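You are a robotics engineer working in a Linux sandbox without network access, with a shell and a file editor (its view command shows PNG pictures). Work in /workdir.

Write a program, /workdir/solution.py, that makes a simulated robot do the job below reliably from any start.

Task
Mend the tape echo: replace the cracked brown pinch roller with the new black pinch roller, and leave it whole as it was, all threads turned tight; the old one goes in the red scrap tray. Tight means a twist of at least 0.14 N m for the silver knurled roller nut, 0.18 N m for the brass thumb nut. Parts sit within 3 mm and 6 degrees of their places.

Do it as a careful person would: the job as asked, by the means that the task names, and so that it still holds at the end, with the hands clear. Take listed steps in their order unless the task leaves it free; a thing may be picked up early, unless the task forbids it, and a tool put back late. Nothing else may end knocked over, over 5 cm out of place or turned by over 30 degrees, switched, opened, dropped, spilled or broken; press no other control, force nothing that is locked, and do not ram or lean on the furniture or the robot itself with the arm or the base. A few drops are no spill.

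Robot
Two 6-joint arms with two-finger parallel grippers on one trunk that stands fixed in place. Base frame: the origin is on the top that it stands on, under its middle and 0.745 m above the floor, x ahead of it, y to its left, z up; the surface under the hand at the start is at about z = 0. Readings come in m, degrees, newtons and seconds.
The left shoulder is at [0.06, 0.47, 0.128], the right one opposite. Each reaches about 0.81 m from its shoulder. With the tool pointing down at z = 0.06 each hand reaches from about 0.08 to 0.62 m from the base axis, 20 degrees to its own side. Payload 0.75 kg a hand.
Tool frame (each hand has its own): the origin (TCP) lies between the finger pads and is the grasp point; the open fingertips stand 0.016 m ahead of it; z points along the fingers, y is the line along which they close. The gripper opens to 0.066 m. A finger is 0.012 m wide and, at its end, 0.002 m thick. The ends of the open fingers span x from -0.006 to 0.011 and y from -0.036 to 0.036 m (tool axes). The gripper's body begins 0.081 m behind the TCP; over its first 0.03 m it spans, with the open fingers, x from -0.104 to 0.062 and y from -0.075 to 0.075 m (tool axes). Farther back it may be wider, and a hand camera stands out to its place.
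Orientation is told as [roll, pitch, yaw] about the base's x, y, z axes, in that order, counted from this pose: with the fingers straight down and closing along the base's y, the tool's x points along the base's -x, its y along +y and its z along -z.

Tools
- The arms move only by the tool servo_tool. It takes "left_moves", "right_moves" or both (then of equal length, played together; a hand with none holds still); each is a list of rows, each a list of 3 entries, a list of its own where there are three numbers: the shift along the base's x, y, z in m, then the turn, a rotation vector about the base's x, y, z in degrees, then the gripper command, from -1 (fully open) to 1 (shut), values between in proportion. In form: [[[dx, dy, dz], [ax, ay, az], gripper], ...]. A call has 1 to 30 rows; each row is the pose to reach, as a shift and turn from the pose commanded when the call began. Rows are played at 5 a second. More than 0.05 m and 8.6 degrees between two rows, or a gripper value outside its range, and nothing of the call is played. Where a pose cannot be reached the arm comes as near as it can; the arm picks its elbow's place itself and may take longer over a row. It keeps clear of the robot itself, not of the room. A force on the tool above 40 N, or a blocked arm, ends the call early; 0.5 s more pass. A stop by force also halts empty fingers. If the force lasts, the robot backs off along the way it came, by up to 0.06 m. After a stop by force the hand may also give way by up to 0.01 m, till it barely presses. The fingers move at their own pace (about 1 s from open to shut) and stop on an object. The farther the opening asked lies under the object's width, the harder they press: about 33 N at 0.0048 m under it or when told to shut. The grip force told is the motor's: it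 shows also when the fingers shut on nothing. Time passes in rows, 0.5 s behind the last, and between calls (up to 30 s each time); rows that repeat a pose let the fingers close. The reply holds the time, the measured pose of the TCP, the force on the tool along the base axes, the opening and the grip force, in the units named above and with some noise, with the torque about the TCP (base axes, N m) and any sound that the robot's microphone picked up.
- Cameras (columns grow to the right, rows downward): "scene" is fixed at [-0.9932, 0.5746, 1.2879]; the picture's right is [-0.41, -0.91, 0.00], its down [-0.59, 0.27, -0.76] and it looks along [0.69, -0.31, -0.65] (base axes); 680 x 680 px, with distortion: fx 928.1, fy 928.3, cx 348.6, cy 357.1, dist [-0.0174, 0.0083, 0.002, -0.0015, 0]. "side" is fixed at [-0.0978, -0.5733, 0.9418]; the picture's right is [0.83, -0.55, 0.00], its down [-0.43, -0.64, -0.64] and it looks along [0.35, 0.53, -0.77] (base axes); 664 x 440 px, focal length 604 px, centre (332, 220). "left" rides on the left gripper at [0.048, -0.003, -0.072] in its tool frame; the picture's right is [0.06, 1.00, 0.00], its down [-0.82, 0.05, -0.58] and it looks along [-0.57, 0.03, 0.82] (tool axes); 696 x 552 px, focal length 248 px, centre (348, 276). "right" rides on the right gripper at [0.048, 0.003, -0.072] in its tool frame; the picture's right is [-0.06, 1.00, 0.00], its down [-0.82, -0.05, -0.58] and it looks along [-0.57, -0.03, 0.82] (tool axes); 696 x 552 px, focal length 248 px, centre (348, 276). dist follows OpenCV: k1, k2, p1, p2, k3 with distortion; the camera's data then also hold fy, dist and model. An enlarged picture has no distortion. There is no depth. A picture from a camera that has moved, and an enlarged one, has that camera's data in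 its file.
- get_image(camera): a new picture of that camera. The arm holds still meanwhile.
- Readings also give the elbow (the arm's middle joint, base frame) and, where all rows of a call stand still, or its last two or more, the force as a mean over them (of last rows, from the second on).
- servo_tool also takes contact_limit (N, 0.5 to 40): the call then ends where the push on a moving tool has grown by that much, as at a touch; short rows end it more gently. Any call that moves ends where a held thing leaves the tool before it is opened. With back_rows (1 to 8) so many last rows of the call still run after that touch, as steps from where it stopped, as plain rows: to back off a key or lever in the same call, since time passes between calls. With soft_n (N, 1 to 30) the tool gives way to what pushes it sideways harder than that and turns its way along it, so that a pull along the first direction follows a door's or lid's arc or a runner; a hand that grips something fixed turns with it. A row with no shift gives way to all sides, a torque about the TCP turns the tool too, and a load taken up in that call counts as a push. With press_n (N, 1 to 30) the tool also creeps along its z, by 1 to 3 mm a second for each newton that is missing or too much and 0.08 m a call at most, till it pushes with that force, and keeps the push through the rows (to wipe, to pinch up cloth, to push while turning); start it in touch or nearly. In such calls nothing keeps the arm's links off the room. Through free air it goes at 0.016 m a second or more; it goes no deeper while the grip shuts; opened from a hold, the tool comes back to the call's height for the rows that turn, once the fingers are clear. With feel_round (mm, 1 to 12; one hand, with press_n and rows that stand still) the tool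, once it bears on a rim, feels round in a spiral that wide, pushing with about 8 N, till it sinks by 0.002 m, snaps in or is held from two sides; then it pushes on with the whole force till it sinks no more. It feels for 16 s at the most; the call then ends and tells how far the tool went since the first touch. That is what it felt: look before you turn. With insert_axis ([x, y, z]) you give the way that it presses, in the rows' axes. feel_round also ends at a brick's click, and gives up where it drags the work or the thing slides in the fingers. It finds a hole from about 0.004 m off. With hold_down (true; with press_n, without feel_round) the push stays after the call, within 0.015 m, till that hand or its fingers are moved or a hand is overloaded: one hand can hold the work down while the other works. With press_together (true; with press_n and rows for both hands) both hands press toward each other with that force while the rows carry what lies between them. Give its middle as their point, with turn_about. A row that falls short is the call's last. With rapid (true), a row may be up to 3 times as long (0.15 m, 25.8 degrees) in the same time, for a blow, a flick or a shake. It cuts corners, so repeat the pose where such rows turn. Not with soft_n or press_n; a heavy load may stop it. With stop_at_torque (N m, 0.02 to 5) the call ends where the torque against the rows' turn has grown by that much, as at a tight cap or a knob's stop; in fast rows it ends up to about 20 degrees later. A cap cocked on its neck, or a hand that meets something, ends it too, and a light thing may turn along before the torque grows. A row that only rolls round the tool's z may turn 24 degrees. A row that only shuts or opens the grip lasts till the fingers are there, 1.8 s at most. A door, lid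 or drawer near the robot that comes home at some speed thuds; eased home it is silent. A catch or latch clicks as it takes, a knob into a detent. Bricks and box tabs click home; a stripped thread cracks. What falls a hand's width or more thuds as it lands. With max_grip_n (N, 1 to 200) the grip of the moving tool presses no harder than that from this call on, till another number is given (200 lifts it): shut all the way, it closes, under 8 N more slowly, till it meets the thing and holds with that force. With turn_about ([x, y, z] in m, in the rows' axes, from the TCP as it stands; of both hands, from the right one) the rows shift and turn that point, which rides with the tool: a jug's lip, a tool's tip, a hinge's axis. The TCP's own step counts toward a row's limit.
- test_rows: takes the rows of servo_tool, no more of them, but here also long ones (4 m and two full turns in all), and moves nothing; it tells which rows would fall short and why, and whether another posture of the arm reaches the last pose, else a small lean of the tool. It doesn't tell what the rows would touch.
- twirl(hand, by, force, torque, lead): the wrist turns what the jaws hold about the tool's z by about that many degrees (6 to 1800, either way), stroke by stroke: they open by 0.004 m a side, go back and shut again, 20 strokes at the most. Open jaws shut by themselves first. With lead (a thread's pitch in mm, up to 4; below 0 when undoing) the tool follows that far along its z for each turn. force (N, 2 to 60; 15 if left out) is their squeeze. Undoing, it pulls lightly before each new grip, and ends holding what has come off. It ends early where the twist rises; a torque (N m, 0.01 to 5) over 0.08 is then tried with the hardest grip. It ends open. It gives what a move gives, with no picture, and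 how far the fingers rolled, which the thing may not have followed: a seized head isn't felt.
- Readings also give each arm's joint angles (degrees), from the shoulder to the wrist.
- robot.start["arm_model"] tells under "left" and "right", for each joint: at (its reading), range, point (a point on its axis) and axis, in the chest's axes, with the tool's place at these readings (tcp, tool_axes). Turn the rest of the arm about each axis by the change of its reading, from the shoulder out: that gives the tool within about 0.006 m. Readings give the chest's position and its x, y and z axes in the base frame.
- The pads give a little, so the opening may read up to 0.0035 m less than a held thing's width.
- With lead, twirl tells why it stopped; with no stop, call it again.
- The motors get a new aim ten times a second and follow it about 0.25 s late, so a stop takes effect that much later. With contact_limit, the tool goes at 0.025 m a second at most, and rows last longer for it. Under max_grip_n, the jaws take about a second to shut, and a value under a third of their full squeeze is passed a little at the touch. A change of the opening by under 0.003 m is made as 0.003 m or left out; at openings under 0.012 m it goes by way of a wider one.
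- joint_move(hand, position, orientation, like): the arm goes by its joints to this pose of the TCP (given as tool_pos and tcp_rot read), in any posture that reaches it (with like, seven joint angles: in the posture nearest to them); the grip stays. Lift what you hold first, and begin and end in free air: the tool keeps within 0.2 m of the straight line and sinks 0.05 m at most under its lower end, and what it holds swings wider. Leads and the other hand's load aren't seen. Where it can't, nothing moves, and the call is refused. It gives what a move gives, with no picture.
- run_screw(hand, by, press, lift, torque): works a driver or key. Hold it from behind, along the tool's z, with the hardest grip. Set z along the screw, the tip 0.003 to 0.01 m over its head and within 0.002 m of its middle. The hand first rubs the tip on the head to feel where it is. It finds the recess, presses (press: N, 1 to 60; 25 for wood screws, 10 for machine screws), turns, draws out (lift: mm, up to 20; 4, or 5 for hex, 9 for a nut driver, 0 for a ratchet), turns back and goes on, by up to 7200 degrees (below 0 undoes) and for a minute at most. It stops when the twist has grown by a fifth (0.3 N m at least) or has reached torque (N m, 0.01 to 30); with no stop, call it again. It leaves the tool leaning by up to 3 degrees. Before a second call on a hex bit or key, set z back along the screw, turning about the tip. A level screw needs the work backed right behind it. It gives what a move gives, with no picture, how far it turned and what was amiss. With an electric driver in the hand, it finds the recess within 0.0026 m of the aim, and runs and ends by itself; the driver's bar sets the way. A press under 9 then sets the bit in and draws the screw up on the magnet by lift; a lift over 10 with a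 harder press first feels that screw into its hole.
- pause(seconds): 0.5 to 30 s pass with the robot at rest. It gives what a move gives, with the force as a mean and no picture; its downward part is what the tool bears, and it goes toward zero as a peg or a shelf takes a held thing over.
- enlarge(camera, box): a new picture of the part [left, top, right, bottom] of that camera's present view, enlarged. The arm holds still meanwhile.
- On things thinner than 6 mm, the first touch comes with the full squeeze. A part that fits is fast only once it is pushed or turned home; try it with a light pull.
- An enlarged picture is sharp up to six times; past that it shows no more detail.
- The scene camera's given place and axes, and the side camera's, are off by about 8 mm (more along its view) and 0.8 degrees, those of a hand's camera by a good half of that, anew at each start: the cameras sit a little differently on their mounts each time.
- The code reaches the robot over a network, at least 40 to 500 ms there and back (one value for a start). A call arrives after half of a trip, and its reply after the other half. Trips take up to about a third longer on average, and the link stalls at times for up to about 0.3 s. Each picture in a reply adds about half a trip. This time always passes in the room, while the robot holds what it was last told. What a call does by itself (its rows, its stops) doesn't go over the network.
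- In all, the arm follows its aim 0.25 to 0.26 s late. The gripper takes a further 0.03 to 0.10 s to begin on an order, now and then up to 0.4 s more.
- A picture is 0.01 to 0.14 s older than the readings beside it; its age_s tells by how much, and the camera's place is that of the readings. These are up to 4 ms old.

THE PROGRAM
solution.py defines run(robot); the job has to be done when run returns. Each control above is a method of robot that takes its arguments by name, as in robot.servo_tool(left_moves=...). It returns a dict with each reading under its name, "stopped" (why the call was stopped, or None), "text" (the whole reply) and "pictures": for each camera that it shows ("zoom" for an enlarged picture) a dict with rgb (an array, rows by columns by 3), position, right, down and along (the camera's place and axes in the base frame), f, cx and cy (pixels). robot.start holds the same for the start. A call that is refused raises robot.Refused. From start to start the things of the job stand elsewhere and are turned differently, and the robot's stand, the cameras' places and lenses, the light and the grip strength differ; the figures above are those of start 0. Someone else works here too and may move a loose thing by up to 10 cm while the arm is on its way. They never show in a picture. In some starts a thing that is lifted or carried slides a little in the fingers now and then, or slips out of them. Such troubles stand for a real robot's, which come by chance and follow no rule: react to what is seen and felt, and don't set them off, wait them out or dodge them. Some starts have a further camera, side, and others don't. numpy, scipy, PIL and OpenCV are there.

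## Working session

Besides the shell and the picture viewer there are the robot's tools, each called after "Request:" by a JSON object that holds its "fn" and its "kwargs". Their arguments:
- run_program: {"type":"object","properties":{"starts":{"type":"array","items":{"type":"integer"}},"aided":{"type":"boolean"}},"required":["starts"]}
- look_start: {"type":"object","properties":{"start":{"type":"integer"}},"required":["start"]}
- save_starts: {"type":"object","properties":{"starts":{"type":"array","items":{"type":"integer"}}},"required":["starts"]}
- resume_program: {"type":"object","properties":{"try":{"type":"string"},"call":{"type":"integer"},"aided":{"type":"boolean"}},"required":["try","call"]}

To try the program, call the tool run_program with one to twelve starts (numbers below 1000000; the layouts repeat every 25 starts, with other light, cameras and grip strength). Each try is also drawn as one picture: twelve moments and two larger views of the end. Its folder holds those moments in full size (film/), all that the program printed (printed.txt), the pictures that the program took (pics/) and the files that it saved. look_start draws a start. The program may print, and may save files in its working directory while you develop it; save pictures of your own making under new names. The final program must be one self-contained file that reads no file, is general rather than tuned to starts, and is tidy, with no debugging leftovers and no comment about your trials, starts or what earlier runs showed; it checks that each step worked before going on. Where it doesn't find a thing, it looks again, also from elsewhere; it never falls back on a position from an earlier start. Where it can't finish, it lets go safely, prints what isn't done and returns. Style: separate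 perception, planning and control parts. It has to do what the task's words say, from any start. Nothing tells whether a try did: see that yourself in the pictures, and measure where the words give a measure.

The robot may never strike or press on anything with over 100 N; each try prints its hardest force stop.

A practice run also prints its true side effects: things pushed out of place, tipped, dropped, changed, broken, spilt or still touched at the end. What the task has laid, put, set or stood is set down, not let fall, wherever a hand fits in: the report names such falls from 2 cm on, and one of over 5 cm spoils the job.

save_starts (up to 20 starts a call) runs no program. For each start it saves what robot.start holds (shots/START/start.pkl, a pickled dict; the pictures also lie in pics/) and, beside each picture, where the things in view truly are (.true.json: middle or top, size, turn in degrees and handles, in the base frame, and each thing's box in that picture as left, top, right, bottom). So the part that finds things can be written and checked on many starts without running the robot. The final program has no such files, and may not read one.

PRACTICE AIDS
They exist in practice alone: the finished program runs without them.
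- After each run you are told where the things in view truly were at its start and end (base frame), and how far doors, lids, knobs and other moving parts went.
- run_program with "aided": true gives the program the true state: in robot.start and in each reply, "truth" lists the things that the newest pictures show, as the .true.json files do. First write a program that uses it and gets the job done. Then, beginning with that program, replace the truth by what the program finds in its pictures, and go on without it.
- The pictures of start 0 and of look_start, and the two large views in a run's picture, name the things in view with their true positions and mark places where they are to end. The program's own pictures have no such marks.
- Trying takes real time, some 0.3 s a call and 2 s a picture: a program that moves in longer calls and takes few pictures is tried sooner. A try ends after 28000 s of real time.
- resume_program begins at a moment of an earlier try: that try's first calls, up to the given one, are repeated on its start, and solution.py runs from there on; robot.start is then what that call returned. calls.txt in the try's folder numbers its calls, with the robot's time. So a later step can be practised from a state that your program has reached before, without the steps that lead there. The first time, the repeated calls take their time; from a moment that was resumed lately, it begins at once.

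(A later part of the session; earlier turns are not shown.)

```bash
cd /workdir && cat src/d_find.py src/e_plan.py
```

```text
# ======================================================================
# Perception: finding things
# ======================================================================

COARSE = (10, 8, 8, 6, 6, 4, 4, 3, 3, 2, 2, 1.4, 1)
FINE = (3, 3, 2, 2, 1.4, 1)

# A box that is seen so near its own pose can only be sitting on its pins.
SEATED = np.array([0.004, 0.004, 0.0015, 0.05, 0.05, 0.05])


def sweep(picture, model, rests, places, blur, count, is_round=False):
    """Tries a model in every way of lying at every place, and gives the likeliest poses.

    A round thing has edges in all directions, so edges that all run one way count against it.
    """
    eye = picture.camera[:3, 3]
    steep = np.linalg.norm((eye - places)[:, :2], axis=1) < 1.1 * (eye - places)[:, 2]
    places = places[steep & (abs(picture.project(places) - picture.centre) < picture.centre).all(1)]
    field = picture.edge_field(blur)
    merits = np.zeros((len(rests), len(places)))
    tiles = np.floor(places[:, :2] / 0.08) @ [1, 100]
    for tile in np.unique(tiles):
        some = places[tiles == tile]
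        for k, rest in enumerate(rests):
            edges = model(carry(inv(rest), eye - some.mean(0)))[::3]
            pixels = picture.project(some[:, None] + carry(rest, edges[:, :3]))
            along = picture.project(some[:, None] + carry(rest, edges[:, :3] + 0.001 * edges[:, 3:])) - pixels
            along = along @ [1, 1j]
            across = -(along / (abs(along) + 1e-9)) ** 2
            agreement = (picture.sample(field, pixels) @ [1, -1j] * across).real.clip(0)
            merits[k, tiles == tile] = agreement.mean(1) - is_round * abs((agreement * across).mean(1))
    merit, found = merits.max(0), []
    while len(found) < count and (merit > 0).any():
        k = merit.argmax()
        found.append(pose(places[k]) @ rests[merits[:, k].argmax()])
        merit[np.linalg.norm(places - places[k], axis=1) < 0.022] = 0
    return found


def fit_in(picture, model, guess, spread, pivot, blurs):
    """Fits a model near a guessed pose."""
    return Fit(picture, model, inv(picture.camera) @ guess, spread, pivot).search(blurs).refine()


def find_fingers(picture, mount):
    """Fits the open fingers in a picture of their own camera, which sits about at a pose on the hand."""
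    spread = [0.005, 0.004, 0.006, 0.006, 0.006, 0.006]
    return Fit(picture, finger_edges, inv(mount), spread, mount[:3, 3]).search(COARSE[1:]).refine()


def find_deck(picture, bench, places):
    """Searches a whole picture for the deck."""
    rests = [flat_pose((0, 0, -DECK_TOP), yaw) for yaw in np.radians(np.arange(-180, 180, 10))]
    fits = [fit_in(picture, bench.deck_model, guess, [0.01, 0.01, 0.008, 0.05, 0.05, 0.08], (0, 0, 0.1), COARSE)
            for guess in sweep(picture, bench.deck_model, rests, places + [0, 0, DECK_TOP], 5, 6)]
    fits = [fit for fit in fits if fit.share > 0.82 and fit.matched > 170]
    return max(fits, key=lambda fit: fit.matched * fit.share ** 2, default=None)


def fit_part(picture, part, guess, shift, height, lean, blurs=FINE, share=0.6):
    """Fits a part near a guessed pose, and gives None unless most of its edges are there."""
    spin = 1e-4 if isinstance(part, Disc) else max(lean, 10 * shift)
    lean = 0.02 if isinstance(part, Tray) else lean
    fit = fit_in(picture, part.model, guess, [shift, shift, height, lean, lean, spin], (0, 0, part.height), blurs)
    if lean_of(fit.place) > np.radians(60):
        share = 0.85
    found = fit.share > share and fit.matched > 30 and abs(fit.state[2]) < 0.003 + 4 * height
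    return fit if found and part.has_colour(picture.colour_at(carry(fit.place, part.face[:, :3] * 0.7))) else None


def evened_out(part, place, bench, eye):
    """A pose at which a part was seen, corrected where it plainly lies flat, on its pins or on a broad surface."""
    flat = levelled(place @ pose((0, 0, part.height))) @ pose((0, 0, -part.height))
    if isinstance(part, Tray):
        return flat
    if isinstance(part, Box) and (abs(twist(place, part.home)) < SEATED).all():
        return part.home
    lies_flat = lean_of(place) < np.radians(7 if isinstance(part, Disc) else 2)
    place = flat if lies_flat else place
    on_pins = norm((place - part.home)[:2, 3]) < part.ASIDE
    support = part.home[2, 3] if on_pins else bench.support(place[None, :3, 3], part)[0]
    sunk = support - carry(place, part.hull())[:, 2].min()
    if support > 0 and lies_flat and abs(sunk) < (0.003 if isinstance(part, Disc) else 0.0012):
        return at_height(place, support)
    if support > 0 and isinstance(part, Disc) and not on_pins and 0 < sunk < 0.012 and lean_of(place) < np.radians(15):
        sight = eye - carry(place, (0, 0, part.height))
        return pose(sight * sunk / sight[2]) @ place
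    return place


def find_play(picture, bench, pivot):
    """The pose of the lid, which sits on its studs with some play, as seen against the bare deck."""
    deck = fit_in(picture, partial(bench.deck_model, bare=True), np.eye(4), [0.002] * 3 + [0.012] * 3, pivot, FINE)
    if deck.share > 0.62:
        picture.camera = inv(deck.pose)
    lid = fit_in(picture, bench.lid.model, bench.lid.home, [0.002, 0.002, 1e-4, 1e-4, 1e-4, 0.02], (0, 0, 0), FINE)
    found = lid.share > 0.6 and norm(lid.state[:2]) < 0.003
    return at_height(levelled(lid.place), DECK_TOP) if found else bench.lid.home


def find_pin(picture, part):
    """Where the tip of a part's pin is seen, or None."""
    guess = at_height(part.home, part.pin_top)
    fit = fit_in(picture, pin_edges, guess, [0.0012, 0.0012] + [1e-4] * 4, (0, 0, 0), (1.4, 1.4, 1, 1, 0.7, 0.7))
    return fit.place[:3, 3] if fit.matched >= 17 and norm(fit.state[:2]) < 0.004 else None


def likely_poses(picture, part, bench, around, reach):
    """Where in a picture a part might lie, within reach of a point."""
    step = 0.004 if isinstance(part, Disc) else 0.008
    places = around * [1, 1, 0] + grid((-reach, reach), (-reach, reach), step)
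    places[:, 2] = np.maximum(bench.support(places, part), 0.004)
    for other in bench.solids(part):
        if other.radius > 0.01:
            beside = (other.gaps(places)[0] > 0.008) | (places[:, 2] > other.top)
            places = places[beside & ~other.hides(places + [0, 0, part.height], picture.camera[:3, 3])]
    blur = np.clip(0.4 * step * picture.f / (picture.camera[2, 3] - 0.03), 1.2, 5)
    return sweep(picture, part.model, part.rests(), places, blur, 4, isinstance(part, Disc))


class TableMap:
    """How far each place on the table lies from anything that is not bare table."""

    CELL, REACH = 0.004, 0.8

    def __init__(self):
        side = round(2 * self.REACH / self.CELL) + 1
        self.pose, self.room = np.eye(4), np.zeros((side, side))

    def add(self, picture):
        span = (-self.REACH, self.REACH)
        bare = self._bare(picture, carry(self.pose, grid(span, span, self.CELL))).reshape(self.room.shape)
        self.room = cv2.distanceTransform((bare | (self.room > 0)).astype(np.uint8), cv2.DIST_L2, 5) * self.CELL

    @staticmethod
    def _bare(picture, places):
        """Bare table is the widest warm and bright patch that has no edges but those of its grain."""
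        shade = cv2.GaussianBlur(np.log(picture.image + 20), (0, 0), 1.0)
        slope = np.sqrt((cv2.Sobel(shade, -1, 1, 0) ** 2 + cv2.Sobel(shade, -1, 0, 1) ** 2).mean(2)) / 8
        red, green, blue = picture.image.transpose(2, 0, 1)
        warm = (red > 0.35 * np.percentile(red[picture.clear > 0], 85)) & (red > 0.9 * green) & (red > 1.1 * blue)
        smooth = cv2.erode(((slope < 0.016) & warm) * picture.clear, np.ones((3, 3)))
        labels, stats = cv2.connectedComponentsWithStats(smooth, connectivity=4)[1:3]
        areas = np.r_[0, stats[1:, cv2.CC_STAT_AREA]]
        patch = (areas[labels] > max(0.4 * areas.max(), 1)).astype(np.uint8)
        patch = cv2.morphologyEx(patch, cv2.MORPH_CLOSE, np.ones((13, 13))) * (slope < 0.04) * picture.clear
        sight = places - picture.camera[:3, 3]
        steep = np.linalg.norm(sight[:, :2], axis=1) < -1.5 * sight[:, 2]
        return steep & picture.shows(picture.project(places), patch)

    def room_at(self, points):
        cells = (carry(inv(self.pose), points)[..., :2] + self.REACH) / self.CELL
        index = np.round(cells).astype(int).clip(0, len(self.room) - 1)
        return self.room[index[..., 0], index[..., 1]]


def find_leaflet(bench, frame):
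    """The pose at which the leaflet, facing the robot, best fills a gap in the bare table; or None."""
    x, y = bench.leaflet.half
    inside = np.vstack([rectangle(x - 0.003, y - 0.003, 0, 0.02)[:, :3], grid((-x / 2, x / 2), (0.03 - y, y), 0.05)])
    around = outline(-x - 0.014, x, -y - 0.014, y + 0.014, 0, 0.02)[:, :3]
    around = around[around[:, 0] < x / 2]
    places, best, found = carry(frame, grid((0.35, 0.7), (-0.6, 0.6), 0.006)) * [1, 1, 0], 0.25, None
    for yaw in yaw_of(frame) + np.radians(np.arange(-36, 37, 1.5)):
        under, beside = [places[:, None] + points @ turn([0, 0, yaw]).T for points in (inside, around)]
        taken = (bench.table.room_at(under) > 0) | (DECK_BODY.gaps(under)[0] <= 0)
        merit = (bench.table.room_at(beside) > 0).mean(1) - 4 * taken.mean(1)
        if merit.max() > best:
            best, found = merit.max(), flat_pose(places[merit.argmax()], yaw)
    return found

# ======================================================================
# Planning: grips, places and ways that are clear and within reach
# ======================================================================

SPARE = 0.014              # how much wider than a part the fingers open
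GRIP_HEIGHT = 0.018        # the TCP above a disc's lower face
LID_PITCH = np.radians(14)  # lets the camera see the deck's front edge past the held lid

# Places on the deck's top where a disc can wait: clear of the lid, and under it.
OUTER_SLOTS = ((-0.085, -0.060), (-0.085, -0.110))
INNER_SLOTS = ((-0.043, 0.028), (0.040, 0.028), (-0.043, -0.075), (0.040, -0.075), (-0.043, 0.075),
               (0.040, 0.075), (-0.030, 0.113), (0.030, 0.113), (0.030, -0.113))


def grips(part):
    """The ways to hold a part: tool poses in its frame, each with its cost."""
    if isinstance(part, Lid):
        middle = (0, 0, part.height + 0.012)
        return [(down_pose(middle, yaw, pitch) @ pose((-0.003, 0, -0.008)), cost)
                for yaw, pitch, cost in ((0, LID_PITCH, 0), (0, 0, 3), (0, -0.4, 4), (np.pi, -LID_PITCH, 5))]
    if isinstance(part, Box):
        return [(down_pose((0, 0, part.height - 0.004), yaw, pitch), 6 * abs(pitch))
                for yaw in (np.pi / 2, -np.pi / 2) for pitch in (0, 0.3, -0.3)]
    ways = []
    for pitch in np.radians(np.arange(-48, 49, 12)):
        tool = down_pose((0, 0, part.height / 2), 0, pitch) @ pose((-0.004 * (pitch != 0), 0, 0))
        for higher in np.arange(0, part.height - 0.0095, 0.004):
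            lowest = carry(tool, BLADE_TIP)[:, 2].min()
            tool = backed(tool, (GRIP_HEIGHT - FINGERTIP + higher - lowest) / np.cos(pitch))
            ways += [(flat_pose((0, 0, 0), yaw) @ tool, 1.5 * (pitch != 0) + abs(pitch) + 200 * higher)
                     for yaw in np.radians(np.arange(0, 360, 10))]
    return ways


def best_tool(hand, options, part, place, bench, roll=0.0):
    """Of tool poses with costs at a part's place, the cheapest that is clear and within reach, with its cost."""
    tools = np.array([tool for tool, _ in options])
    opening = min(part.width + SPARE, FULL_OPENING)
    points = np.vstack([gripper_points(opening), WRIST]) @ tools[:, :3, :3].transpose(0, 2, 1) + tools[:, None, :3, 3]
    solids = [solid for solid in bench.solids(part) if solid.gaps(tools[0, :3, 3])[0] < 0.2] or [DECK_BODY]
    beside = np.linalg.norm(points - tools[:, None, :3, 3], axis=2) < 0.05
    floor = np.where(beside, carry(place, part.hull())[:, 2].min() + 0.0005, 0.012)
    free = (clearance(points, solids) > 0.0005) & (points[..., 2] > floor).all(1)
    crowding = np.clip(1 - clearance(points + [0, 0, 0.006], solids) / 0.0075, 0, 1)
    costs = [cost + 1.5 * lean_of(tool) + 3 * crowded + 0.2 * abs(hand.roll_at(tool) - roll)
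             for (tool, cost), crowded in zip(options, crowding)]
    best = None
    for k in np.argsort(costs):
        tool = tools[k]
        if best and costs[k] >= best[1]:
            break
        if free[k] and tool[2, 2] < -np.cos(np.radians(50)):
            approach = np.vstack([points[k] - back * tool[:3, 2] for back in (0.015, 0.03, 0.05)])
            room = min(hand.room_at(raised(tool, up), opening) for up in (0, 0.02))
            if room > 0 and clearance(approach, solids) > 0:
                cost = costs[k] + 500 * max(0.007 - room, 0)
                best = (tool, cost) if not best or cost < best[1] else best
    return best


def plan_grip(hand, part, place, bench, shunned=(), roll=0.0):
    """How to take a part at a pose, away from the tool poses at which that has failed."""
    options = [(place @ grip, cost) for grip, cost in grips(part)]
    for failed in shunned:
        options = [(tool, cost + 2 * (tool[:3, 1] @ failed[:3, 1]) ** 8) for tool, cost in options]
    return best_tool(hand, options, part, place, bench, roll)


def plan_put(hand, place, bench, roll=0.0):
    """How to hold the load so that it is just above a pose; a disc may lie turned any way."""
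    yaws = np.radians(np.arange(0, 360, 15)) if isinstance(hand.load, Disc) else [0]
    lowest = carry(inv(hand.held), gripper_points(hand.load.width + SPARE))[:, 2].min()
    options = [(place @ flat_pose((0, 0, max(0.003, 0.002 - lowest)), yaw) @ inv(hand.held), 0) for yaw in yaws]
    return best_tool(hand, options, hand.load, place, bench, roll)


def free_slots(part, bench):
    """The places on the deck where a disc can wait without being in the way."""
    needs_lid_on = part in bench.thumb_nuts or bench.lid.at_home
    places = [pose((*slot, DECK_TOP)) for slot in OUTER_SLOTS + (() if needs_lid_on else INNER_SLOTS)]
    others = [other for other in bench.parts if other is not part and other.pose is not None]
    return [place for place in places
            if all(other.gaps(place[:3, 3])[0] > part.radius + 0.012 or other.top < DECK_TOP for other in others)]


def table_spots(hand, part, bench):
    """Poses on the bare table that have room for a part, the handiest first."""
    places = hand.shoulder * [1, 1, 0] + grid((-0.52, 0.52), (-0.52, 0.52), 0.012)
    distance = np.linalg.norm((places - hand.shoulder)[:, :2], axis=1)
    places = places[(distance > 0.2) & (distance < 0.5) & (bench.table.room_at(places) > part.extent.min())]
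    others = [other for other in bench.parts if other is not part and other.pose is not None]
    inside = grid(*np.outer(part.extent, (-1, 1)), 0.012)
    spots = []
    for yaw in np.radians([0, 20, -20, 45, -45, 70, -70]) if isinstance(part, Box) else [0]:
        points = places[:, None] + carry(flat_pose((0, 0, 0), yaw), inside)
        room = bench.table.room_at(points).min(1)
        for other in others + [DECK_BODY]:
            wanted = 0.045 if other is bench.new_roller else 0.015
            room = np.minimum(room, other.gaps(points)[0].min(1) - wanted)
        cost = np.linalg.norm(places, axis=1) + 0.03 * abs(yaw) + 12 * np.clip(0.035 - room, 0, 1)
        spots += [(cost[k], flat_pose(places[k], yaw)) for k in np.flatnonzero(room > 0.008)]
    return [spot for _, spot in sorted(spots, key=lambda spot: spot[0])[:300:5]]


def hinders(hand, part, place, bench):
    """Whether a part laid at a place would make the new roller harder to take."""
    roller = bench.new_roller
    if part is roller or roller.pose is None or roller.on_pins:
        return False
    before, after = [plan_grip(hand, roller, roller.pose, state) for state in (bench, bench.supposing(part, place))]
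    return bool(before) and (not after or after[1] > before[1] + 0.3)


def plan_rest(hand, part, bench):
    """Where to lay the load aside so that the same hand can take it again, with ease if that can be."""
    slots = free_slots(part, bench) if isinstance(part, Disc) else []
    slots.sort(key=lambda place: norm(place[:3, 3] - hand.position) + 0.1 * (tuple(place[:2, 3]) in OUTER_SLOTS))
    makeshifts = []
    for places in (lambda: slots, lambda: table_spots(hand, part, bench)):
        for place in places():
            again = plan_put(hand, place, bench) and plan_grip(hand, part, place, bench)
            if again:
                if again[1] < 2.2 and not hinders(hand, part, place, bench):
                    return place
                makeshifts.append(place)
    return makeshifts[0] if makeshifts else None


def plan_handover(giver, taker, part, bench):
    """The place on the deck where one hand best leaves its load for the other."""
    offers = []
    for place in free_slots(part, bench):
        put = plan_put(giver, place, bench)
        grip = put and plan_grip(taker, part, place, bench)
        if grip:
            offers.append((put[1] + grip[1] + 3 * norm(place[:3, 3] - taker.shoulder), place))
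    return min(offers, key=lambda offer: offer[0])[1] if offers else None


def plan_view(hand, target, height, side):
    """A pose from which the camera, so high above a point, sees it clear of the fingers; or None.

    side is the angle by which the hand is turned out of the arm's plane.
    """
    bearing = hand.bearing(target)
    upright = down_pose((0, 0, 0), bearing + side)[:3, :3]
    clear = upright @ [-0.15, 0, 1]
    for short in sorted(np.arange(-0.2, 0.3, 0.02), key=abs):
        sight = np.array([short * np.cos(bearing), short * np.sin(bearing), -height])
        rotation = Rotation.align_vectors([sight], [clear])[0].as_matrix() @ upright
        view = pose(target - sight - rotation @ hand.mount[:3, 3], rotation)
        if hand.reaches(view):
            return view
    return None


def passing_height(hand, goal, bench):
    """How high the TCP has to be for the gripper and its load to pass over everything on the way."""
    points = gripper_points(hand.span)
    if hand.load:
        points = np.vstack([points, carry(hand.held, hand.load.hull()), hand.held[:3, 3]])
    start = hand.pose
    leg = twist(goal, start)
    rolled = hand.roll_at(goal) - hand.joints[5]
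    if abs(rolled) > np.pi:
        spins = [-rolled * share for share in np.linspace(0, 1, 40)]
        tools = [twisted(start, np.r_[leg[:3] * k / 39, 0, 0, spin]) for k, spin in enumerate(spins)]
    else:
        tools = [twisted(start, leg * share) for share in np.linspace(0, 1, 12 + int(norm(leg[:2]) / 0.01))]
    swept = np.vstack([carry(at_height(tool, 0), points) for tool in tools])
    floor = np.full(len(swept), 0.035 if norm(leg[:2]) > 0.04 else -0.01)
    for solid in bench.solids():
        near = solid.gaps(swept * [1, 1, 0] + [0, 0, solid.position[2]])[0] < 0.012
        floor[near] = np.maximum(floor[near], solid.top)
    return (floor - swept[:, 2]).max() + 0.009
```

```bash
cd /workdir && cat src/f_hand.py
```

```text
# ======================================================================
# Control: one arm, its true pose and its motions
# ======================================================================

ROW_TURN = np.radians(6)
ROLL_RANGE = np.radians(170)
HARDEST_PUSH = 35          # N, a little under the force at which the robot stops


class Setback(Exception):
    """Something went wrong that a new attempt may mend."""


class Kinematics:
    """The arm's six turning joints, from the model that the robot tells.

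    The left arm mirrors the right one; its angles are counted so that both turn the same way.
    """

    JOINTS = [0, 1, 3, 4, 5, 6]

    def __init__(self, start, side):
        model = start["arm_model"][side]
        chest = pose(start["chest position"], np.array(start["chest axes"]).T)
        self.senses = np.array([-1, 1, 1, -1, 1, -1]) if side == "left" else np.ones(6)
        axes = np.array(model["axis"])[self.JOINTS] @ chest[:3, :3].T * self.senses[:, None]
        self.axes = axes / np.linalg.norm(axes, axis=1)[:, None]
        self.points = carry(chest, np.array(model["point"])[self.JOINTS])
        self.rest = self.angles(model["at"])
        self.limits = np.sort([self.angles(ends) for ends in np.transpose(model["range"])], axis=0).T
        self.limits[5] = -np.inf, np.inf
        self.tool = chest @ pose(model["tcp"], Rotation.from_matrix(np.array(model["tool_axes"]).T).as_matrix())
        self.shoulder = self.points[1]

    def angles(self, readings):
        return np.radians(readings)[self.JOINTS] * self.senses

    def forward(self, joints):
        """The tool's pose and the Jacobian."""
        chain, points, axes = np.eye(4), [], []
        for point, axis, rotation in zip(self.points, self.axes, turn(self.axes * (joints - self.rest)[:, None])):
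            points.append(carry(chain, point))
            axes.append(chain[:3, :3] @ axis)
            chain = chain @ pose(point - rotation @ point, rotation)
        tool = chain @ self.tool
        return tool, np.hstack([np.cross(axes, tool[:3, 3] - np.array(points)), axes]).T

    def inverse(self, goal, joints):
        """The joint angles near the given ones that come closest to a pose."""
        for _ in range(40):
            tool, jacobian = self.forward(joints)
            step = np.linalg.solve(jacobian.T @ jacobian + 1e-5 * np.eye(6), jacobian.T @ twist(goal, tool))
            joints = np.clip(joints + step / max(1, abs(step).max() / 0.4), *self.limits.T)
            if abs(step).max() < 1e-5:
                break
        return joints


class Friction:
    """Learns, joint by joint, the command's lead at which the joint is at ease (its sag) and the play around that.

    Both grow with the lever by which the arm's weight bears on the joint.
    """

    SAG = np.radians([0, -1.13, -0.37, 0, 0, 0])
    PLAY = np.radians([0.17, 1.01, 0.44, 0.12, 0.19, 0.18])
    LEVER = np.array([0, 0.4, 0.28, 0, 0, 0])
    GROWTH = np.radians([(0, 0), (-3.35, 1.65), (-2, 1), (0, 0), (0, 0), (0, 0)])

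    def __init__(self, arm):
        self.arm = arm
        self.state = np.stack([self.SAG, self.PLAY], 1)
        self.covariance = np.array([np.diag([(0.4 * play) ** 2, (0.25 * play) ** 2]) for play in self.PLAY])

    def _at(self, joints):
        return self.state + self.GROWTH * (abs(self.arm.forward(joints)[1][2]) - self.LEVER)[:, None]

    def lead(self, joints, push=0.0):
        sag, play = self._at(joints).T
        return sag + push * np.clip(play, 0.3 * self.PLAY, 2.5 * self.PLAY)

    def forget(self, share):
        self.covariance[:, 0, 0] += (share * self.PLAY) ** 2

    def learn(self, joints, push, lead):
        """Takes in the leads at which the joints that were pushed one way came to rest."""
        expected = self._at(joints)
        for j in np.flatnonzero(push):
            covariance, sense = self.covariance[j], np.array([1.0, push[j]])
            covariance += np.diag([(0.06 * self.PLAY[j]) ** 2, (0.03 * self.PLAY[j]) ** 2])
            gain = covariance @ sense / (sense @ covariance @ sense + (0.15 * self.PLAY[j]) ** 2)
            self.state[j] += gain * (lead[j] - sense @ expected[j])
            covariance -= np.outer(gain, sense @ covariance)


class Hand:
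    """One arm. Its poses are true ones in the deck's frame: the readings corrected by what its camera saw."""

    def __init__(self, robot, side):
        self.robot, self.side = robot, side
        self.arm = Kinematics(robot.start, side)
        self.friction = Friction(self.arm)
        self.offsets = np.zeros(6)      # true joint angles less their readings
        self.frame = np.eye(4)          # takes the robot's base frame to the deck's
        self.command = -1.0
        self.load, self.held = None, np.eye(4)
        self.sounds = set()
        self._take(robot.start)
        self.aim, self.adrift = self.read, True
        self.told_mount = inv(self.read) @ Picture(robot.start["pictures"][side]).told
        self.mount = self.told_mount

    # ---- readings

    def _take(self, reply):
        self.reply = reply
        self.sounds.update(re.findall(r"\w+", str(reply.get("heard", ""))))
        rotation = Rotation.from_euler("xyz", self._reading("tcp_rot"), degrees=True).as_matrix()
        self.read = pose(self._reading("tool_pos"), rotation @ FINGERS_DOWN)
        self.joints = self.arm.inverse(self.read, self.arm.angles(self._reading("joint angles")))
        return reply

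    def _reading(self, name):
        return self.reply[f"{self.side}_{name}"]

    @property
    def opening(self):
        return self._reading("gripper_width")

    @property
    def unloaded(self):
        return norm(self.force) < 6

    @property
    def force(self):
        """The force on the tool along the deck's axes."""
        return self.frame[:3, :3] @ self._reading("ft_force")

    @property
    def torque(self):
        """The twist that the hand exerts in the sense that turns a nut on."""
        return -np.dot(self._reading("moment"), self.read[:3, 2])

    @property
    def modelled(self):
        """The pose in the base frame that the readings and the joints' offsets give."""
        return self.arm.forward(self.joints + self.offsets)[0]

    @property
    def pose(self):
        return self.frame @ self.modelled

    @property
    def position(self):
        return self.pose[:3, 3]

    @property
    def shoulder(self):
        return carry(self.frame, self.arm.shoulder)

    @property
    def lead(self):
        """How far each joint's command lies ahead of the joint."""
        return self.arm.inverse(self.aim, self.joints) - self.joints

    @property
    def easy_aim(self):
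        """The command that just holds the arm where it is."""
        return self.arm.forward(self.joints + self.friction.lead(self.joints))[0]

    # ---- reach

    def _joints_for(self, goal, near):
        return self.arm.inverse(inv(self.frame) @ goal, near + self.offsets) - self.offsets

    def bearing(self, place):
        return np.arctan2(*(place[:2] - self.shoulder[:2])[::-1])

    def roll_at(self, goal):
        """About the angle of the wrist's last joint at a pose."""
        return wrap(self.bearing(goal[:3, 3]) - yaw_of(goal))

    @property
    def span(self):
        """The wider of the fingers' opening and the opening that they are about to take."""
        return max(self.opening, (1 - self.command) / 2 * FULL_OPENING)

    def room_at(self, goal, opening):
        """The room between the gripper and the robot's body at a pose; none if the joints cannot take that pose."""
        bearing = wrap(self.bearing(goal[:3, 3]) - yaw_of(self.frame))
        joints = self._joints_for(goal, np.array([bearing, 0, 1.4, 0, 1.5, self.roll_at(goal)]))
        miss = twist(goal, self.frame @ self.arm.forward(joints + self.offsets)[0])
        inside = (joints > self.arm.limits[:, 0] + 0.03) & (joints < self.arm.limits[:, 1] - 0.03)
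        if not (norm(miss[:3]) < 0.001 and norm(miss[3:]) < 0.01 and inside.all() and joints[2] > np.radians(17)
                and abs(wrap(joints[5])) <= ROLL_RANGE):
            return 0.0
        gripper = carry(self.arm.forward(joints + self.friction.lead(joints))[0], gripper_points(opening))
        return clearance(gripper, ROBOT_BODY)

    def reaches(self, goal):
        return self.room_at(goal, self.span) > 0

    def eased(self, goal):
        """A pose in free air, with the fingers swung outward as far as the arm's reach demands."""
        bearing = self.bearing(goal[:3, 3])
        for angle in np.radians(np.arange(0, 46, 3)):
            leaning = twisted(goal, np.r_[0, 0, 0, angle * np.sin(bearing), -angle * np.cos(bearing), 0])
            if self.reaches(leaning):
                return leaning
        return goal

    @property
    def focus(self):
        """The point in the tool's frame that has to be right: the fingertips, or the mouth of the load."""
        return carry(self.held, self.load.mouth) if self.load else np.array([0, 0, FINGERTIP])

    def error(self, goal):
        """The twist to a goal, its shift taken at the focus."""
        return twist(goal @ pose(self.focus), self.pose @ pose(self.focus))

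    def miss(self, goal):
        """The distance to a goal, with height and turns counting for less than sideways shifts."""
        lever = self.load.half.max() if self.load else 0.03
        return norm(self.error(goal) * [1, 1, 0.3, 0.005, 0.005, lever])

    # ---- pictures

    def look(self, masked=True):
        picture = Picture(self.robot.get_image(camera=self.side)["pictures"][self.side])
        picture.camera = self.pose @ self.mount
        return self._masked(picture) if masked else picture

    def enlarge(self, picture, point, times):
        """An enlarged picture of what the newest picture shows around a point."""
        size = np.array(picture.clear.shape[::-1])
        corner = np.clip(picture.project(point) - size / times / 2, 0, size - size / times)
        box = [int(edge) for edge in np.r_[corner, corner + size / times]]
        close = Picture(self.robot.enlarge(camera=self.side, box=box)["pictures"]["zoom"])
        close.camera = picture.camera @ inv(picture.told) @ close.told
        return self._masked(close)

    def _masked(self, picture):
        for hull in finger_hulls(self.opening):
            picture.cover(carry(self.pose, hull))
        return picture

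    # ---- motions

    def play(self, steps, may_stop=False, **options):
        """Plays rows, given as twists from the commanded pose, and keeps track of that pose."""
        rows = [[step[:3].tolist(), np.degrees(step[3:]).tolist(), self.command] for step in steps]
        stop = self._take(self.robot.servo_tool(**{f"{self.side}_moves": rows}, **options))["stopped"]
        if stop or "out of reach" in self.reply["text"]:
            self.aim, self.adrift = self.easy_aim, True
        else:
            self.aim = twisted(self.aim, steps[-1])
        if self.load and self.opening < self.load.width - 0.005:
            lost = self.unload()
            lost.forget()
            raise Setback(f"the {lost.name} slipped out of the fingers")
        if stop and not may_stop:
            raise Setback(stop)
        return stop

    def anchor(self):
        """Makes the commanded pose known again, by commanding one outright. For free air only."""
        angles = np.round(Rotation.from_matrix(self.easy_aim[:3, :3] @ FINGERS_DOWN).as_euler("xyz", degrees=True), 1)
        position = np.round(self.easy_aim[:3, 3], 4)
        self._take(self.robot.joint_move(hand=self.side, position=position.tolist(), orientation=angles.tolist(),
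                                         like=self._reading("joint angles")))
        self.aim = pose(position, Rotation.from_euler("xyz", angles, degrees=True).as_matrix() @ FINGERS_DOWN)
        self.adrift = False

    def move(self, *goals, speed=0.035, learn=True):
        """Goes along straight legs, by so many metres a row, leading each joint through its friction."""
        path, here = [self.joints], self.pose
        for goal in goals:
            if len(path) > 1:
                path.append(path[-1])
            path += self._leg(here, goal, path[-1], speed)
            here = goal
        self._follow(path, learn)

    def _leg(self, start, goal, joints, speed):
        """The joint angles along a straight leg, with the wrist rolling the way that its range allows."""
        leg, marks = twist(goal, start), [joints]
        count = int(np.ceil(max(norm(leg[:3]) / speed, norm(leg[3:]) / ROW_TURN, 1e-6)))
        for k in range(1, count + 1):
            marks.append(self._joints_for(twisted(start, leg * k / count), marks[-1]))
        marks = np.array(marks)
        detour = np.clip(wrap(marks[-1, 5]), -ROLL_RANGE, ROLL_RANGE) - marks[-1, 5]
        marks[:, 5] += np.linspace(0, detour, count + 1)
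        rows = max(count, int(np.ceil((2 * np.pi - norm(leg[3:])) / ROW_TURN))) if abs(detour) > np.pi else count
        at = np.linspace(0, count, rows + 1)[1:]
        return list(np.stack([np.interp(at, np.arange(count + 1), joint) for joint in marks.T], 1))

    def _follow(self, path, learn):
        steps = np.diff(path, axis=0)
        pushes = np.sign(steps) * (abs(steps) > np.radians(0.03))
        aims = [joints + self.friction.lead(joints, push) for joints, push in zip(path[1:], pushes)]
        peak = aims[-1]
        aims += [peak, peak, path[-1] + self.friction.lead(path[-1])]
        while aims:
            steps, here = [], self.aim
            for aim in (self.arm.forward(joints)[0] for joints in aims[:26]):
                gap = twist(aim, here)
                count = int(np.ceil(max(norm(gap[:3]) / 0.049, norm(gap[3:]) / np.radians(8.4), 1e-6)))
                steps += [twist(twisted(here, gap * k / count), self.aim) for k in range(1, count + 1)]
                here = aim
                aims.pop(0)
                if len(steps) >= 26:
                    break
            self.play(steps)
        self.friction.forget(min(0.3, 0.5 * abs(path[-1] - path[0]).max()))
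        if learn and self.unloaded and (abs(path[-1] - self.joints) < self.friction.PLAY + 0.005).all():
            self.friction.learn(self.joints, pushes[-1], peak - self.joints)

    def nudge(self, goal, slack=0.0, learn=True, relax=True):
        """Takes a small step to a goal: up or down by the shoulder, sideways by the wrist with its little friction."""
        error = (self.error(goal).reshape(2, 3) @ self.frame[:3, :3]).ravel()
        tool, jacobian = self.arm.forward(self.joints + self.offsets)
        jacobian[:3] += np.cross(jacobian[3:].T, tool[:3, :3] @ self.focus).T
        rows, used = ([0, 1, 2, 5], [1, 3, 4, 5]) if abs(error[2]) > slack else ([0, 1, 5], [3, 4, 5])
        step = np.zeros(6)
        step[used] = 0.9 * np.linalg.lstsq(jacobian[np.ix_(rows, used)], error[rows], rcond=0.05)[0]
        push = np.sign(step) * (abs(step) > np.radians([0, 0.03, 0, 0.04, 0.04, 0.15]))
        before, kept = self.joints, self.joints + self.lead
        peak, easy = [np.where(push, before + step + self.friction.lead(before, way), kept) for way in (push, 0)]
        self.play([twist(self.arm.forward(aim)[0], self.aim) for aim in (peak, peak, peak, easy if relax else peak)])
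        if learn and self.unloaded:
            stuck = (self.joints - before) * push < np.minimum(0.2 * abs(step), np.radians(0.04))
            self.friction.learn(before, push, peak - self.joints + stuck * push * np.radians(0.15))

    def settle(self, goal, tolerance=0.0004, tries=5):
        """Brings the tool to a goal that is near."""
        for _ in range(tries):
            error = self.error(goal)
            if norm(error[:3]) > 0.004 or norm(error[3:5]) > np.radians(1.3):
                self.move(goal, speed=0.012)
            elif self.miss(goal) > tolerance:
                self.nudge(goal, 2 * tolerance)
            else:
                break

    def advance(self, shift, step=0.005, overshoot=0.0):
        """Goes by a shift in steps so short that the soft arm presses only lightly on what it meets.

        Gives the distance that was left when it was held up.
        """
        start, length = self.pose, norm(shift)
        way, done, stalls = np.asarray(shift) / length, 0.0, 0
        while done < length - 0.0007 and stalls < (2 if length - done > 0.0015 else 1):
            wanted = min(done + step, length + overshoot) + 0.002 * stalls
            goal = twisted(start, np.r_[way * wanted, 0, 0, 0])
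            if length < 0.008 or step < 0.0035:
                self.nudge(goal, learn=False)
            else:
                self.move(goal, speed=0.004, learn=False)
            before, done = done, (self.position - start[:3, 3]) @ way
            share = (done - before) / (wanted - before)
            if share < 0.5 and self.force @ way < -10:
                break
            stalls = stalls + 1 if share < 0.25 else 0
        return length - done

    def bear_down(self, depth):
        """Leans on what is under the hand, so that it follows that far down if it gives way."""
        self.nudge(raised(self.pose, -depth), learn=False, relax=False)

    def press_till(self, sound):
        """Pushes straight down, harder step by step, and then eases off; gives whether the sound was heard."""
        start = self.aim
        while sound not in self.sounds and self.force[2] < HARDEST_PUSH and (start - self.aim)[2, 3] < 0.04:
            force = np.array(self._reading("ft_force"))
            step = np.r_[0.0003 * force[:2], -0.004 if force[2] < 15 else -0.0015, 0, 0, 0]
            if self.play([step] * 2, may_stop=True):
                return sound in self.sounds
        self.play([twist(start, self.aim)] * 2)
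        return sound in self.sounds

    def roll(self, to, rate=23.5, wait=0, lift=0.0, **options):
        """Turns the wrist's last joint, and nothing else, to an angle in degrees."""
        by = np.radians(to) - self.joints[5] - self.lead[5]
        count = max(1, int(np.ceil(abs(by) / np.radians(rate))))
        steps = [np.r_[0, 0, lift, self.aim[:3, 2] * by] * k / count for k in range(1, count + 1)]
        return self.play([np.zeros(6)] * wait + steps, **options)

    # ---- the fingers

    def open_to(self, opening):
        """Sets the opening that the fingers take with the next motion."""
        self.command = float(np.clip(1 - 2 * opening / FULL_OPENING, -1, 1))

    def grip(self, opening, force=None):
        self.open_to(opening)
        self.play([np.zeros(6)], **({"max_grip_n": force} if force else {}))

    def take_up(self, part):
        self.load, self.held = part, inv(self.pose) @ part.pose
        part.forget()

    def unload(self):
        part, self.load = self.load, None
        part.pose = self.pose @ self.held
        return part
```

```bash
cd /workdir && sed -n 1,250p src/g_work.py
```

```text
# ======================================================================
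# Control: what one hand can do, checking by sight and by feel
# ======================================================================

# Places in the base frame from which a hand surveys its side of the table, and where it rests.
LOOKOUTS = {"right": ((0.24, -0.17), (0.36, -0.40), (0.30, -0.58), (0.35, -0.17), (0.16, -0.20), (0.26, -0.04),
                      (0.44, -0.45), (0.40, -0.66)),
            "left": ((0.28, 0.22), (0.30, 0.08), (0.38, 0.30), (0.20, 0.14), (0.32, 0.45), (0.42, 0.16))}
RESTS = {"right": (0.30, -0.45, 0.30), "left": (0.28, 0.42, 0.30)}
LOOKOUT_HEIGHT, LOOKOUT_PITCH = 0.29, 0.25

# Places over the deck, and rolls of the wrist, at which the right arm's joints are gauged.
GAUGING_VIEWS = (((-0.01, -0.05, 0.22), 50), ((-0.02, 0.01, 0.20), 150),
                 ((0.0, -0.07, 0.19), -50), ((-0.01, -0.02, 0.19), -150))

# How far aside from where its pins are seen a part is tried on them, in rounds of five tries.
PROBES = [np.vstack([np.zeros((2, 3)), ring((0, 0, 0), aside, 3)[:, :3]])
          for aside in (0.0013, -0.0013, 0.0025, -0.0025)]

STROKE = 165.0             # the wrist rolls between plus and minus so many degrees
TWIST_MARGIN = 0.09        # N m for the friction and the noise in the wrist's reading


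class Worker:
    """A hand and its camera at work on the bench."""

    def __init__(self, robot, side, bench):
        self.hand, self.bench = Hand(robot, side), bench
        self.shunned = []      # tool poses at which taking a part has failed
        self.sure = False      # whether the newest picture fixed the hand at the deck
        self.fixed_at = np.inf  # the joints' angles when that was last so
        self.astray = False    # whether the deck has to be searched for anew

    # ---- moving about

    def rise_to(self, height):
        hand = self.hand
        if hand.position[2] < height - 0.002:
            hand.move(hand.eased(at_height(hand.pose, height)), speed=0.012 if hand.load else 0.025)

    def travel(self, goal):
        """Goes up, over and down to a pose in free air."""
        hand = self.hand
        height = passing_height(hand, goal, self.bench)
        self.rise_to(height)
        if hand.adrift:
            hand.anchor()
            self.rise_to(height)
        over = [hand.eased(at_height(goal, height))] if goal[2, 3] < height else []
        hand.move(*over, goal, speed=0.028 if hand.load else 0.035)
        if hand.miss(goal) > 0.015:
            hand.adrift = True
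            raise Setback("the arm fell short")

    def lookout(self, place):
        return self.hand.eased(self.hand.frame @ down_pose((*place, LOOKOUT_HEIGHT), 0, LOOKOUT_PITCH))

    def views_of(self, point, height):
        views = [plan_view(self.hand, np.array(point, float), height, side) for side in (0, 1.6, -1.6)]
        return [view for view in views if view is not None]

    def rest(self):
        self.travel(self.hand.frame @ down_pose(RESTS[self.hand.side], 0))

    def back_off(self):
        """Gets clear of whatever the hand was at, keeping hold of a load."""
        self.hand.adrift = True
        if self.hand.load:
            self.hand.move(self.hand.eased(raised(self.hand.pose, 0.02)), speed=0.012)
        else:
            self.let_go()

    # ---- seeing

    def find_mount(self):
        """Finds how the camera sits on the hand, from where it sees the open fingers."""
        hand, fits = self.hand, []
        hand.anchor()
        for place in LOOKOUTS[hand.side][:3]:
            hand.move(self.lookout(place))
            fits.append(find_fingers(hand.look(masked=False), hand.told_mount))
            if fits[-1].share > 0.88:
                break
        fit = max(fits, key=lambda fit: fit.share)
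        if fit.share < 0.7:
            raise Setback("the fingers are not in sight")
        hand.mount = inv(fit.pose)

    def _adopt(self, fit):
        """Takes the hand's pose from a fit of the deck."""
        fit.picture.camera = inv(fit.pose)
        self.hand.frame = fit.picture.camera @ inv(self.hand.modelled @ self.hand.mount)
        self.fixed_at = self.hand.joints

    def _adopt_landmark(self, seen, true):
        """Corrects the hand's place by a point that was seen aside from where it is."""
        self.hand.frame = pose(true - seen) @ self.hand.frame

    def see_deck(self, picture):
        """Fixes the hand at the deck. While the joints hardly turn, the readings tell its lean well."""
        lean = 0.005 if abs(self.hand.joints - self.fixed_at).max() < 0.15 else 0.012
        for spread, blurs, share in (([0.002] * 3 + [lean] * 3, FINE, 0.62), ([0.01] * 3 + [0.05] * 3, COARSE, 0.75)):
            fit = fit_in(picture, self.bench.deck_model, np.eye(4), spread, self.hand.position, blurs)
            if fit.share > share and fit.matched > 25 and fit.doubt < 0.0028:
                self._adopt(fit)
                return True
        return False

    def search_deck(self, views):
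        hand = self.hand
        for view in views:
            hand.move(hand.eased(at_height(hand.pose, max(hand.position[2], 0.26))), view)
            picture = hand.look()
            fit = find_deck(picture, self.bench, carry(hand.frame, grid((0.08, 0.55), (-0.5, 0.3), 0.012)))
            if fit:
                self._adopt(fit)
                self.astray = False
                return
        raise Setback("the tape echo is not in sight")

    def insist_on_deck(self):
        if not self.sure:
            self.astray = True
            raise Setback("the tape echo is not where it was")

    def calibrate(self, views):
        """Finds the joints' offsets from how the deck looks from here and from some more views."""
        hand, sightings, mount = self.hand, [], self.hand.mount
        deck = inv(hand.frame)

        def misses(x):
            level = flat_pose((deck[0, 3] + x[6], deck[1, 3] + x[7], 0), yaw_of(deck) + x[8])
            off = [twist(hand.arm.forward(joints + x[:6])[0], level @ camera @ inv(pose((*x[9:], 0)) @ mount))
                   for joints, camera in sightings]
            return np.r_[(off / np.repeat([0.001, 0.008], 3)).ravel(),
                         x / [0.02, 0.015, 0.02, 0.05, 0.05, 0.04, 0.04, 0.04, 0.1, 0.001, 0.0005]]

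        for view in [None] + views:
            if view is not None:
                hand.move(hand.eased(view))
            picture = hand.look()
            if self.see_deck(picture):
                sightings.append((hand.joints, picture.camera))
                found = least_squares(misses, np.zeros(11), loss="soft_l1").x
                hand.offsets, hand.mount = found[:6], pose((*found[9:], 0)) @ mount
                hand.frame = picture.camera @ inv(hand.modelled @ hand.mount)
        if len(sightings) < 2:
            raise Setback("the tape echo could not be measured")

    def see_load(self, picture):
        """Measures how the load sits in the fingers.

        One picture tells its depth only roughly, so that is taken as known unless it has shifted.
        """
        hand, part = self.hand, self.hand.load
        guess = hand.pose @ hand.held
        fit = fit_part(picture, part, guess, 0.002, 0.0001, 0.03, share=0.5)
        steady = fit and abs(guess[:3, :3] @ fit.state[:3] @ hand.pose[:3, 0]) < 0.0012
        offers = [(fit, 0.12)] if steady else []
        if not steady or fit.share < 0.85:
            offers += [(fit_part(picture, part, guess, 0.002, 0.003, 0.05), 0.03),
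                       (fit_part(picture, part, guess, 0.006, 0.005, 0.25, COARSE[2:]), 0)]
        offers = [(fit.share + bonus, fit.place) for fit, bonus in offers if fit and norm(fit.state[:2]) < 0.012]
        if offers:
            hand.held = inv(hand.pose) @ max(offers, key=lambda offer: offer[0])[1]
        if isinstance(part, Disc) and self.holds_square:
            top = carry(hand.held, (0, 0, part.height))
            hand.held = pose(top, FINGERS_DOWN) @ pose((0, 0, -part.height))
        picture.cover(carry(hand.pose @ hand.held, part.hull()))

    @property
    def holds_square(self):
        return lean_of(self.hand.held) < np.radians(5)

    def observe(self, by_deck=True):
        """Takes a picture and corrects by it the load's place in the fingers and the hand's place at the deck."""
        picture = self.hand.look()
        if self.hand.load:
            self.see_load(picture)
        if by_deck:
            self.sure = DECK_BODY.gaps(self.hand.position)[0] < 0.06 and self.see_deck(picture)
        return picture

    def _note(self, part, place):
        part.pose = evened_out(part, place, self.bench, carry(self.hand.pose, self.hand.mount[:3, 3]))

    def see(self, part):
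        """Looks whether a part is about where it is thought to be, and notes where it is."""
        picture = self.observe()
        if part.on_pins:
            self.insist_on_deck()
        fit = (fit_part(picture, part, part.pose, 0.003, 0.001 if self.sure else 0.004, 0.05)
               or fit_part(picture, part, part.pose, 0.012, 0.005, 0.2, COARSE[2:]))
        if fit:
            self._note(part, fit.place)
        else:
            self.astray |= not self.sure and part.position[2] > DECK_TOP / 2
            part.forget()
        return bool(fit)

    def spot(self, part, picture, around):
        """Searches the newest picture for a part, checking each likely place in an enlarged picture."""
        for guess in likely_poses(picture, part, self.bench, around, 0.3):
            times = min(6, 42 * norm(guess[:3, 3] - picture.camera[:3, 3]) / picture.f / part.extent.max())
            close = self.hand.enlarge(picture, guess[:3, 3], times) if times > 1.3 else picture
            fit = fit_part(close, part, guess, 0.006, 0.006, 0.2, COARSE, share=0.68)
            if fit and (isinstance(part, Box) or abs(fit.place - guess)[2, 3] < 0.012):
                self._note(part, fit.place)
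                return True
        return False

    def survey(self, part, count):
        """Maps the bare table from the first lookouts, and finds a part on it."""
        for place in LOOKOUTS[self.hand.side][:count]:
            self.travel(self.lookout(place))
            picture = self.hand.look()
            self.bench.table.add(picture)
            if part.pose is None:
                self.spot(part, picture, self.hand.position)

    def search(self, part):
        """Looks for a part from above where it last was, and then from all over this side of the table."""
        views = [self.lookout(place) for place in LOOKOUTS[self.hand.side]]
        if part.last_pose is not None:
            last = part.last_pose[:3, 3]
            views = self.views_of(last * [1, 1, 0], 0.3) + sorted(views, key=lambda view: norm(view[:3, 3] - last))
        for view in views:
            self.travel(view)
            if self.spot(part, self.observe(), view[:3, 3]):
                return True
        return False

    # ---- taking and leaving

    def can_take(self, part):
        return plan_grip(self.hand, part, part.pose, self.bench) is not None

    def reach_for(self, part, roll=0.0):
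        """Brings the open fingers around a part."""
        hand = self.hand
        hand.open_to(part.width + SPARE)
        for _ in range(4):
            expected = part.pose
            plan = plan_grip(hand, part, expected, self.bench, self.shunned, roll)
            if not plan:
                part.forget()
                raise Setback(f"the {hand.side} hand has no way to take the {part.name}")
            grip = inv(expected) @ plan[0]
            self.travel(hand.eased(backed(plan[0], 0.05)))
```

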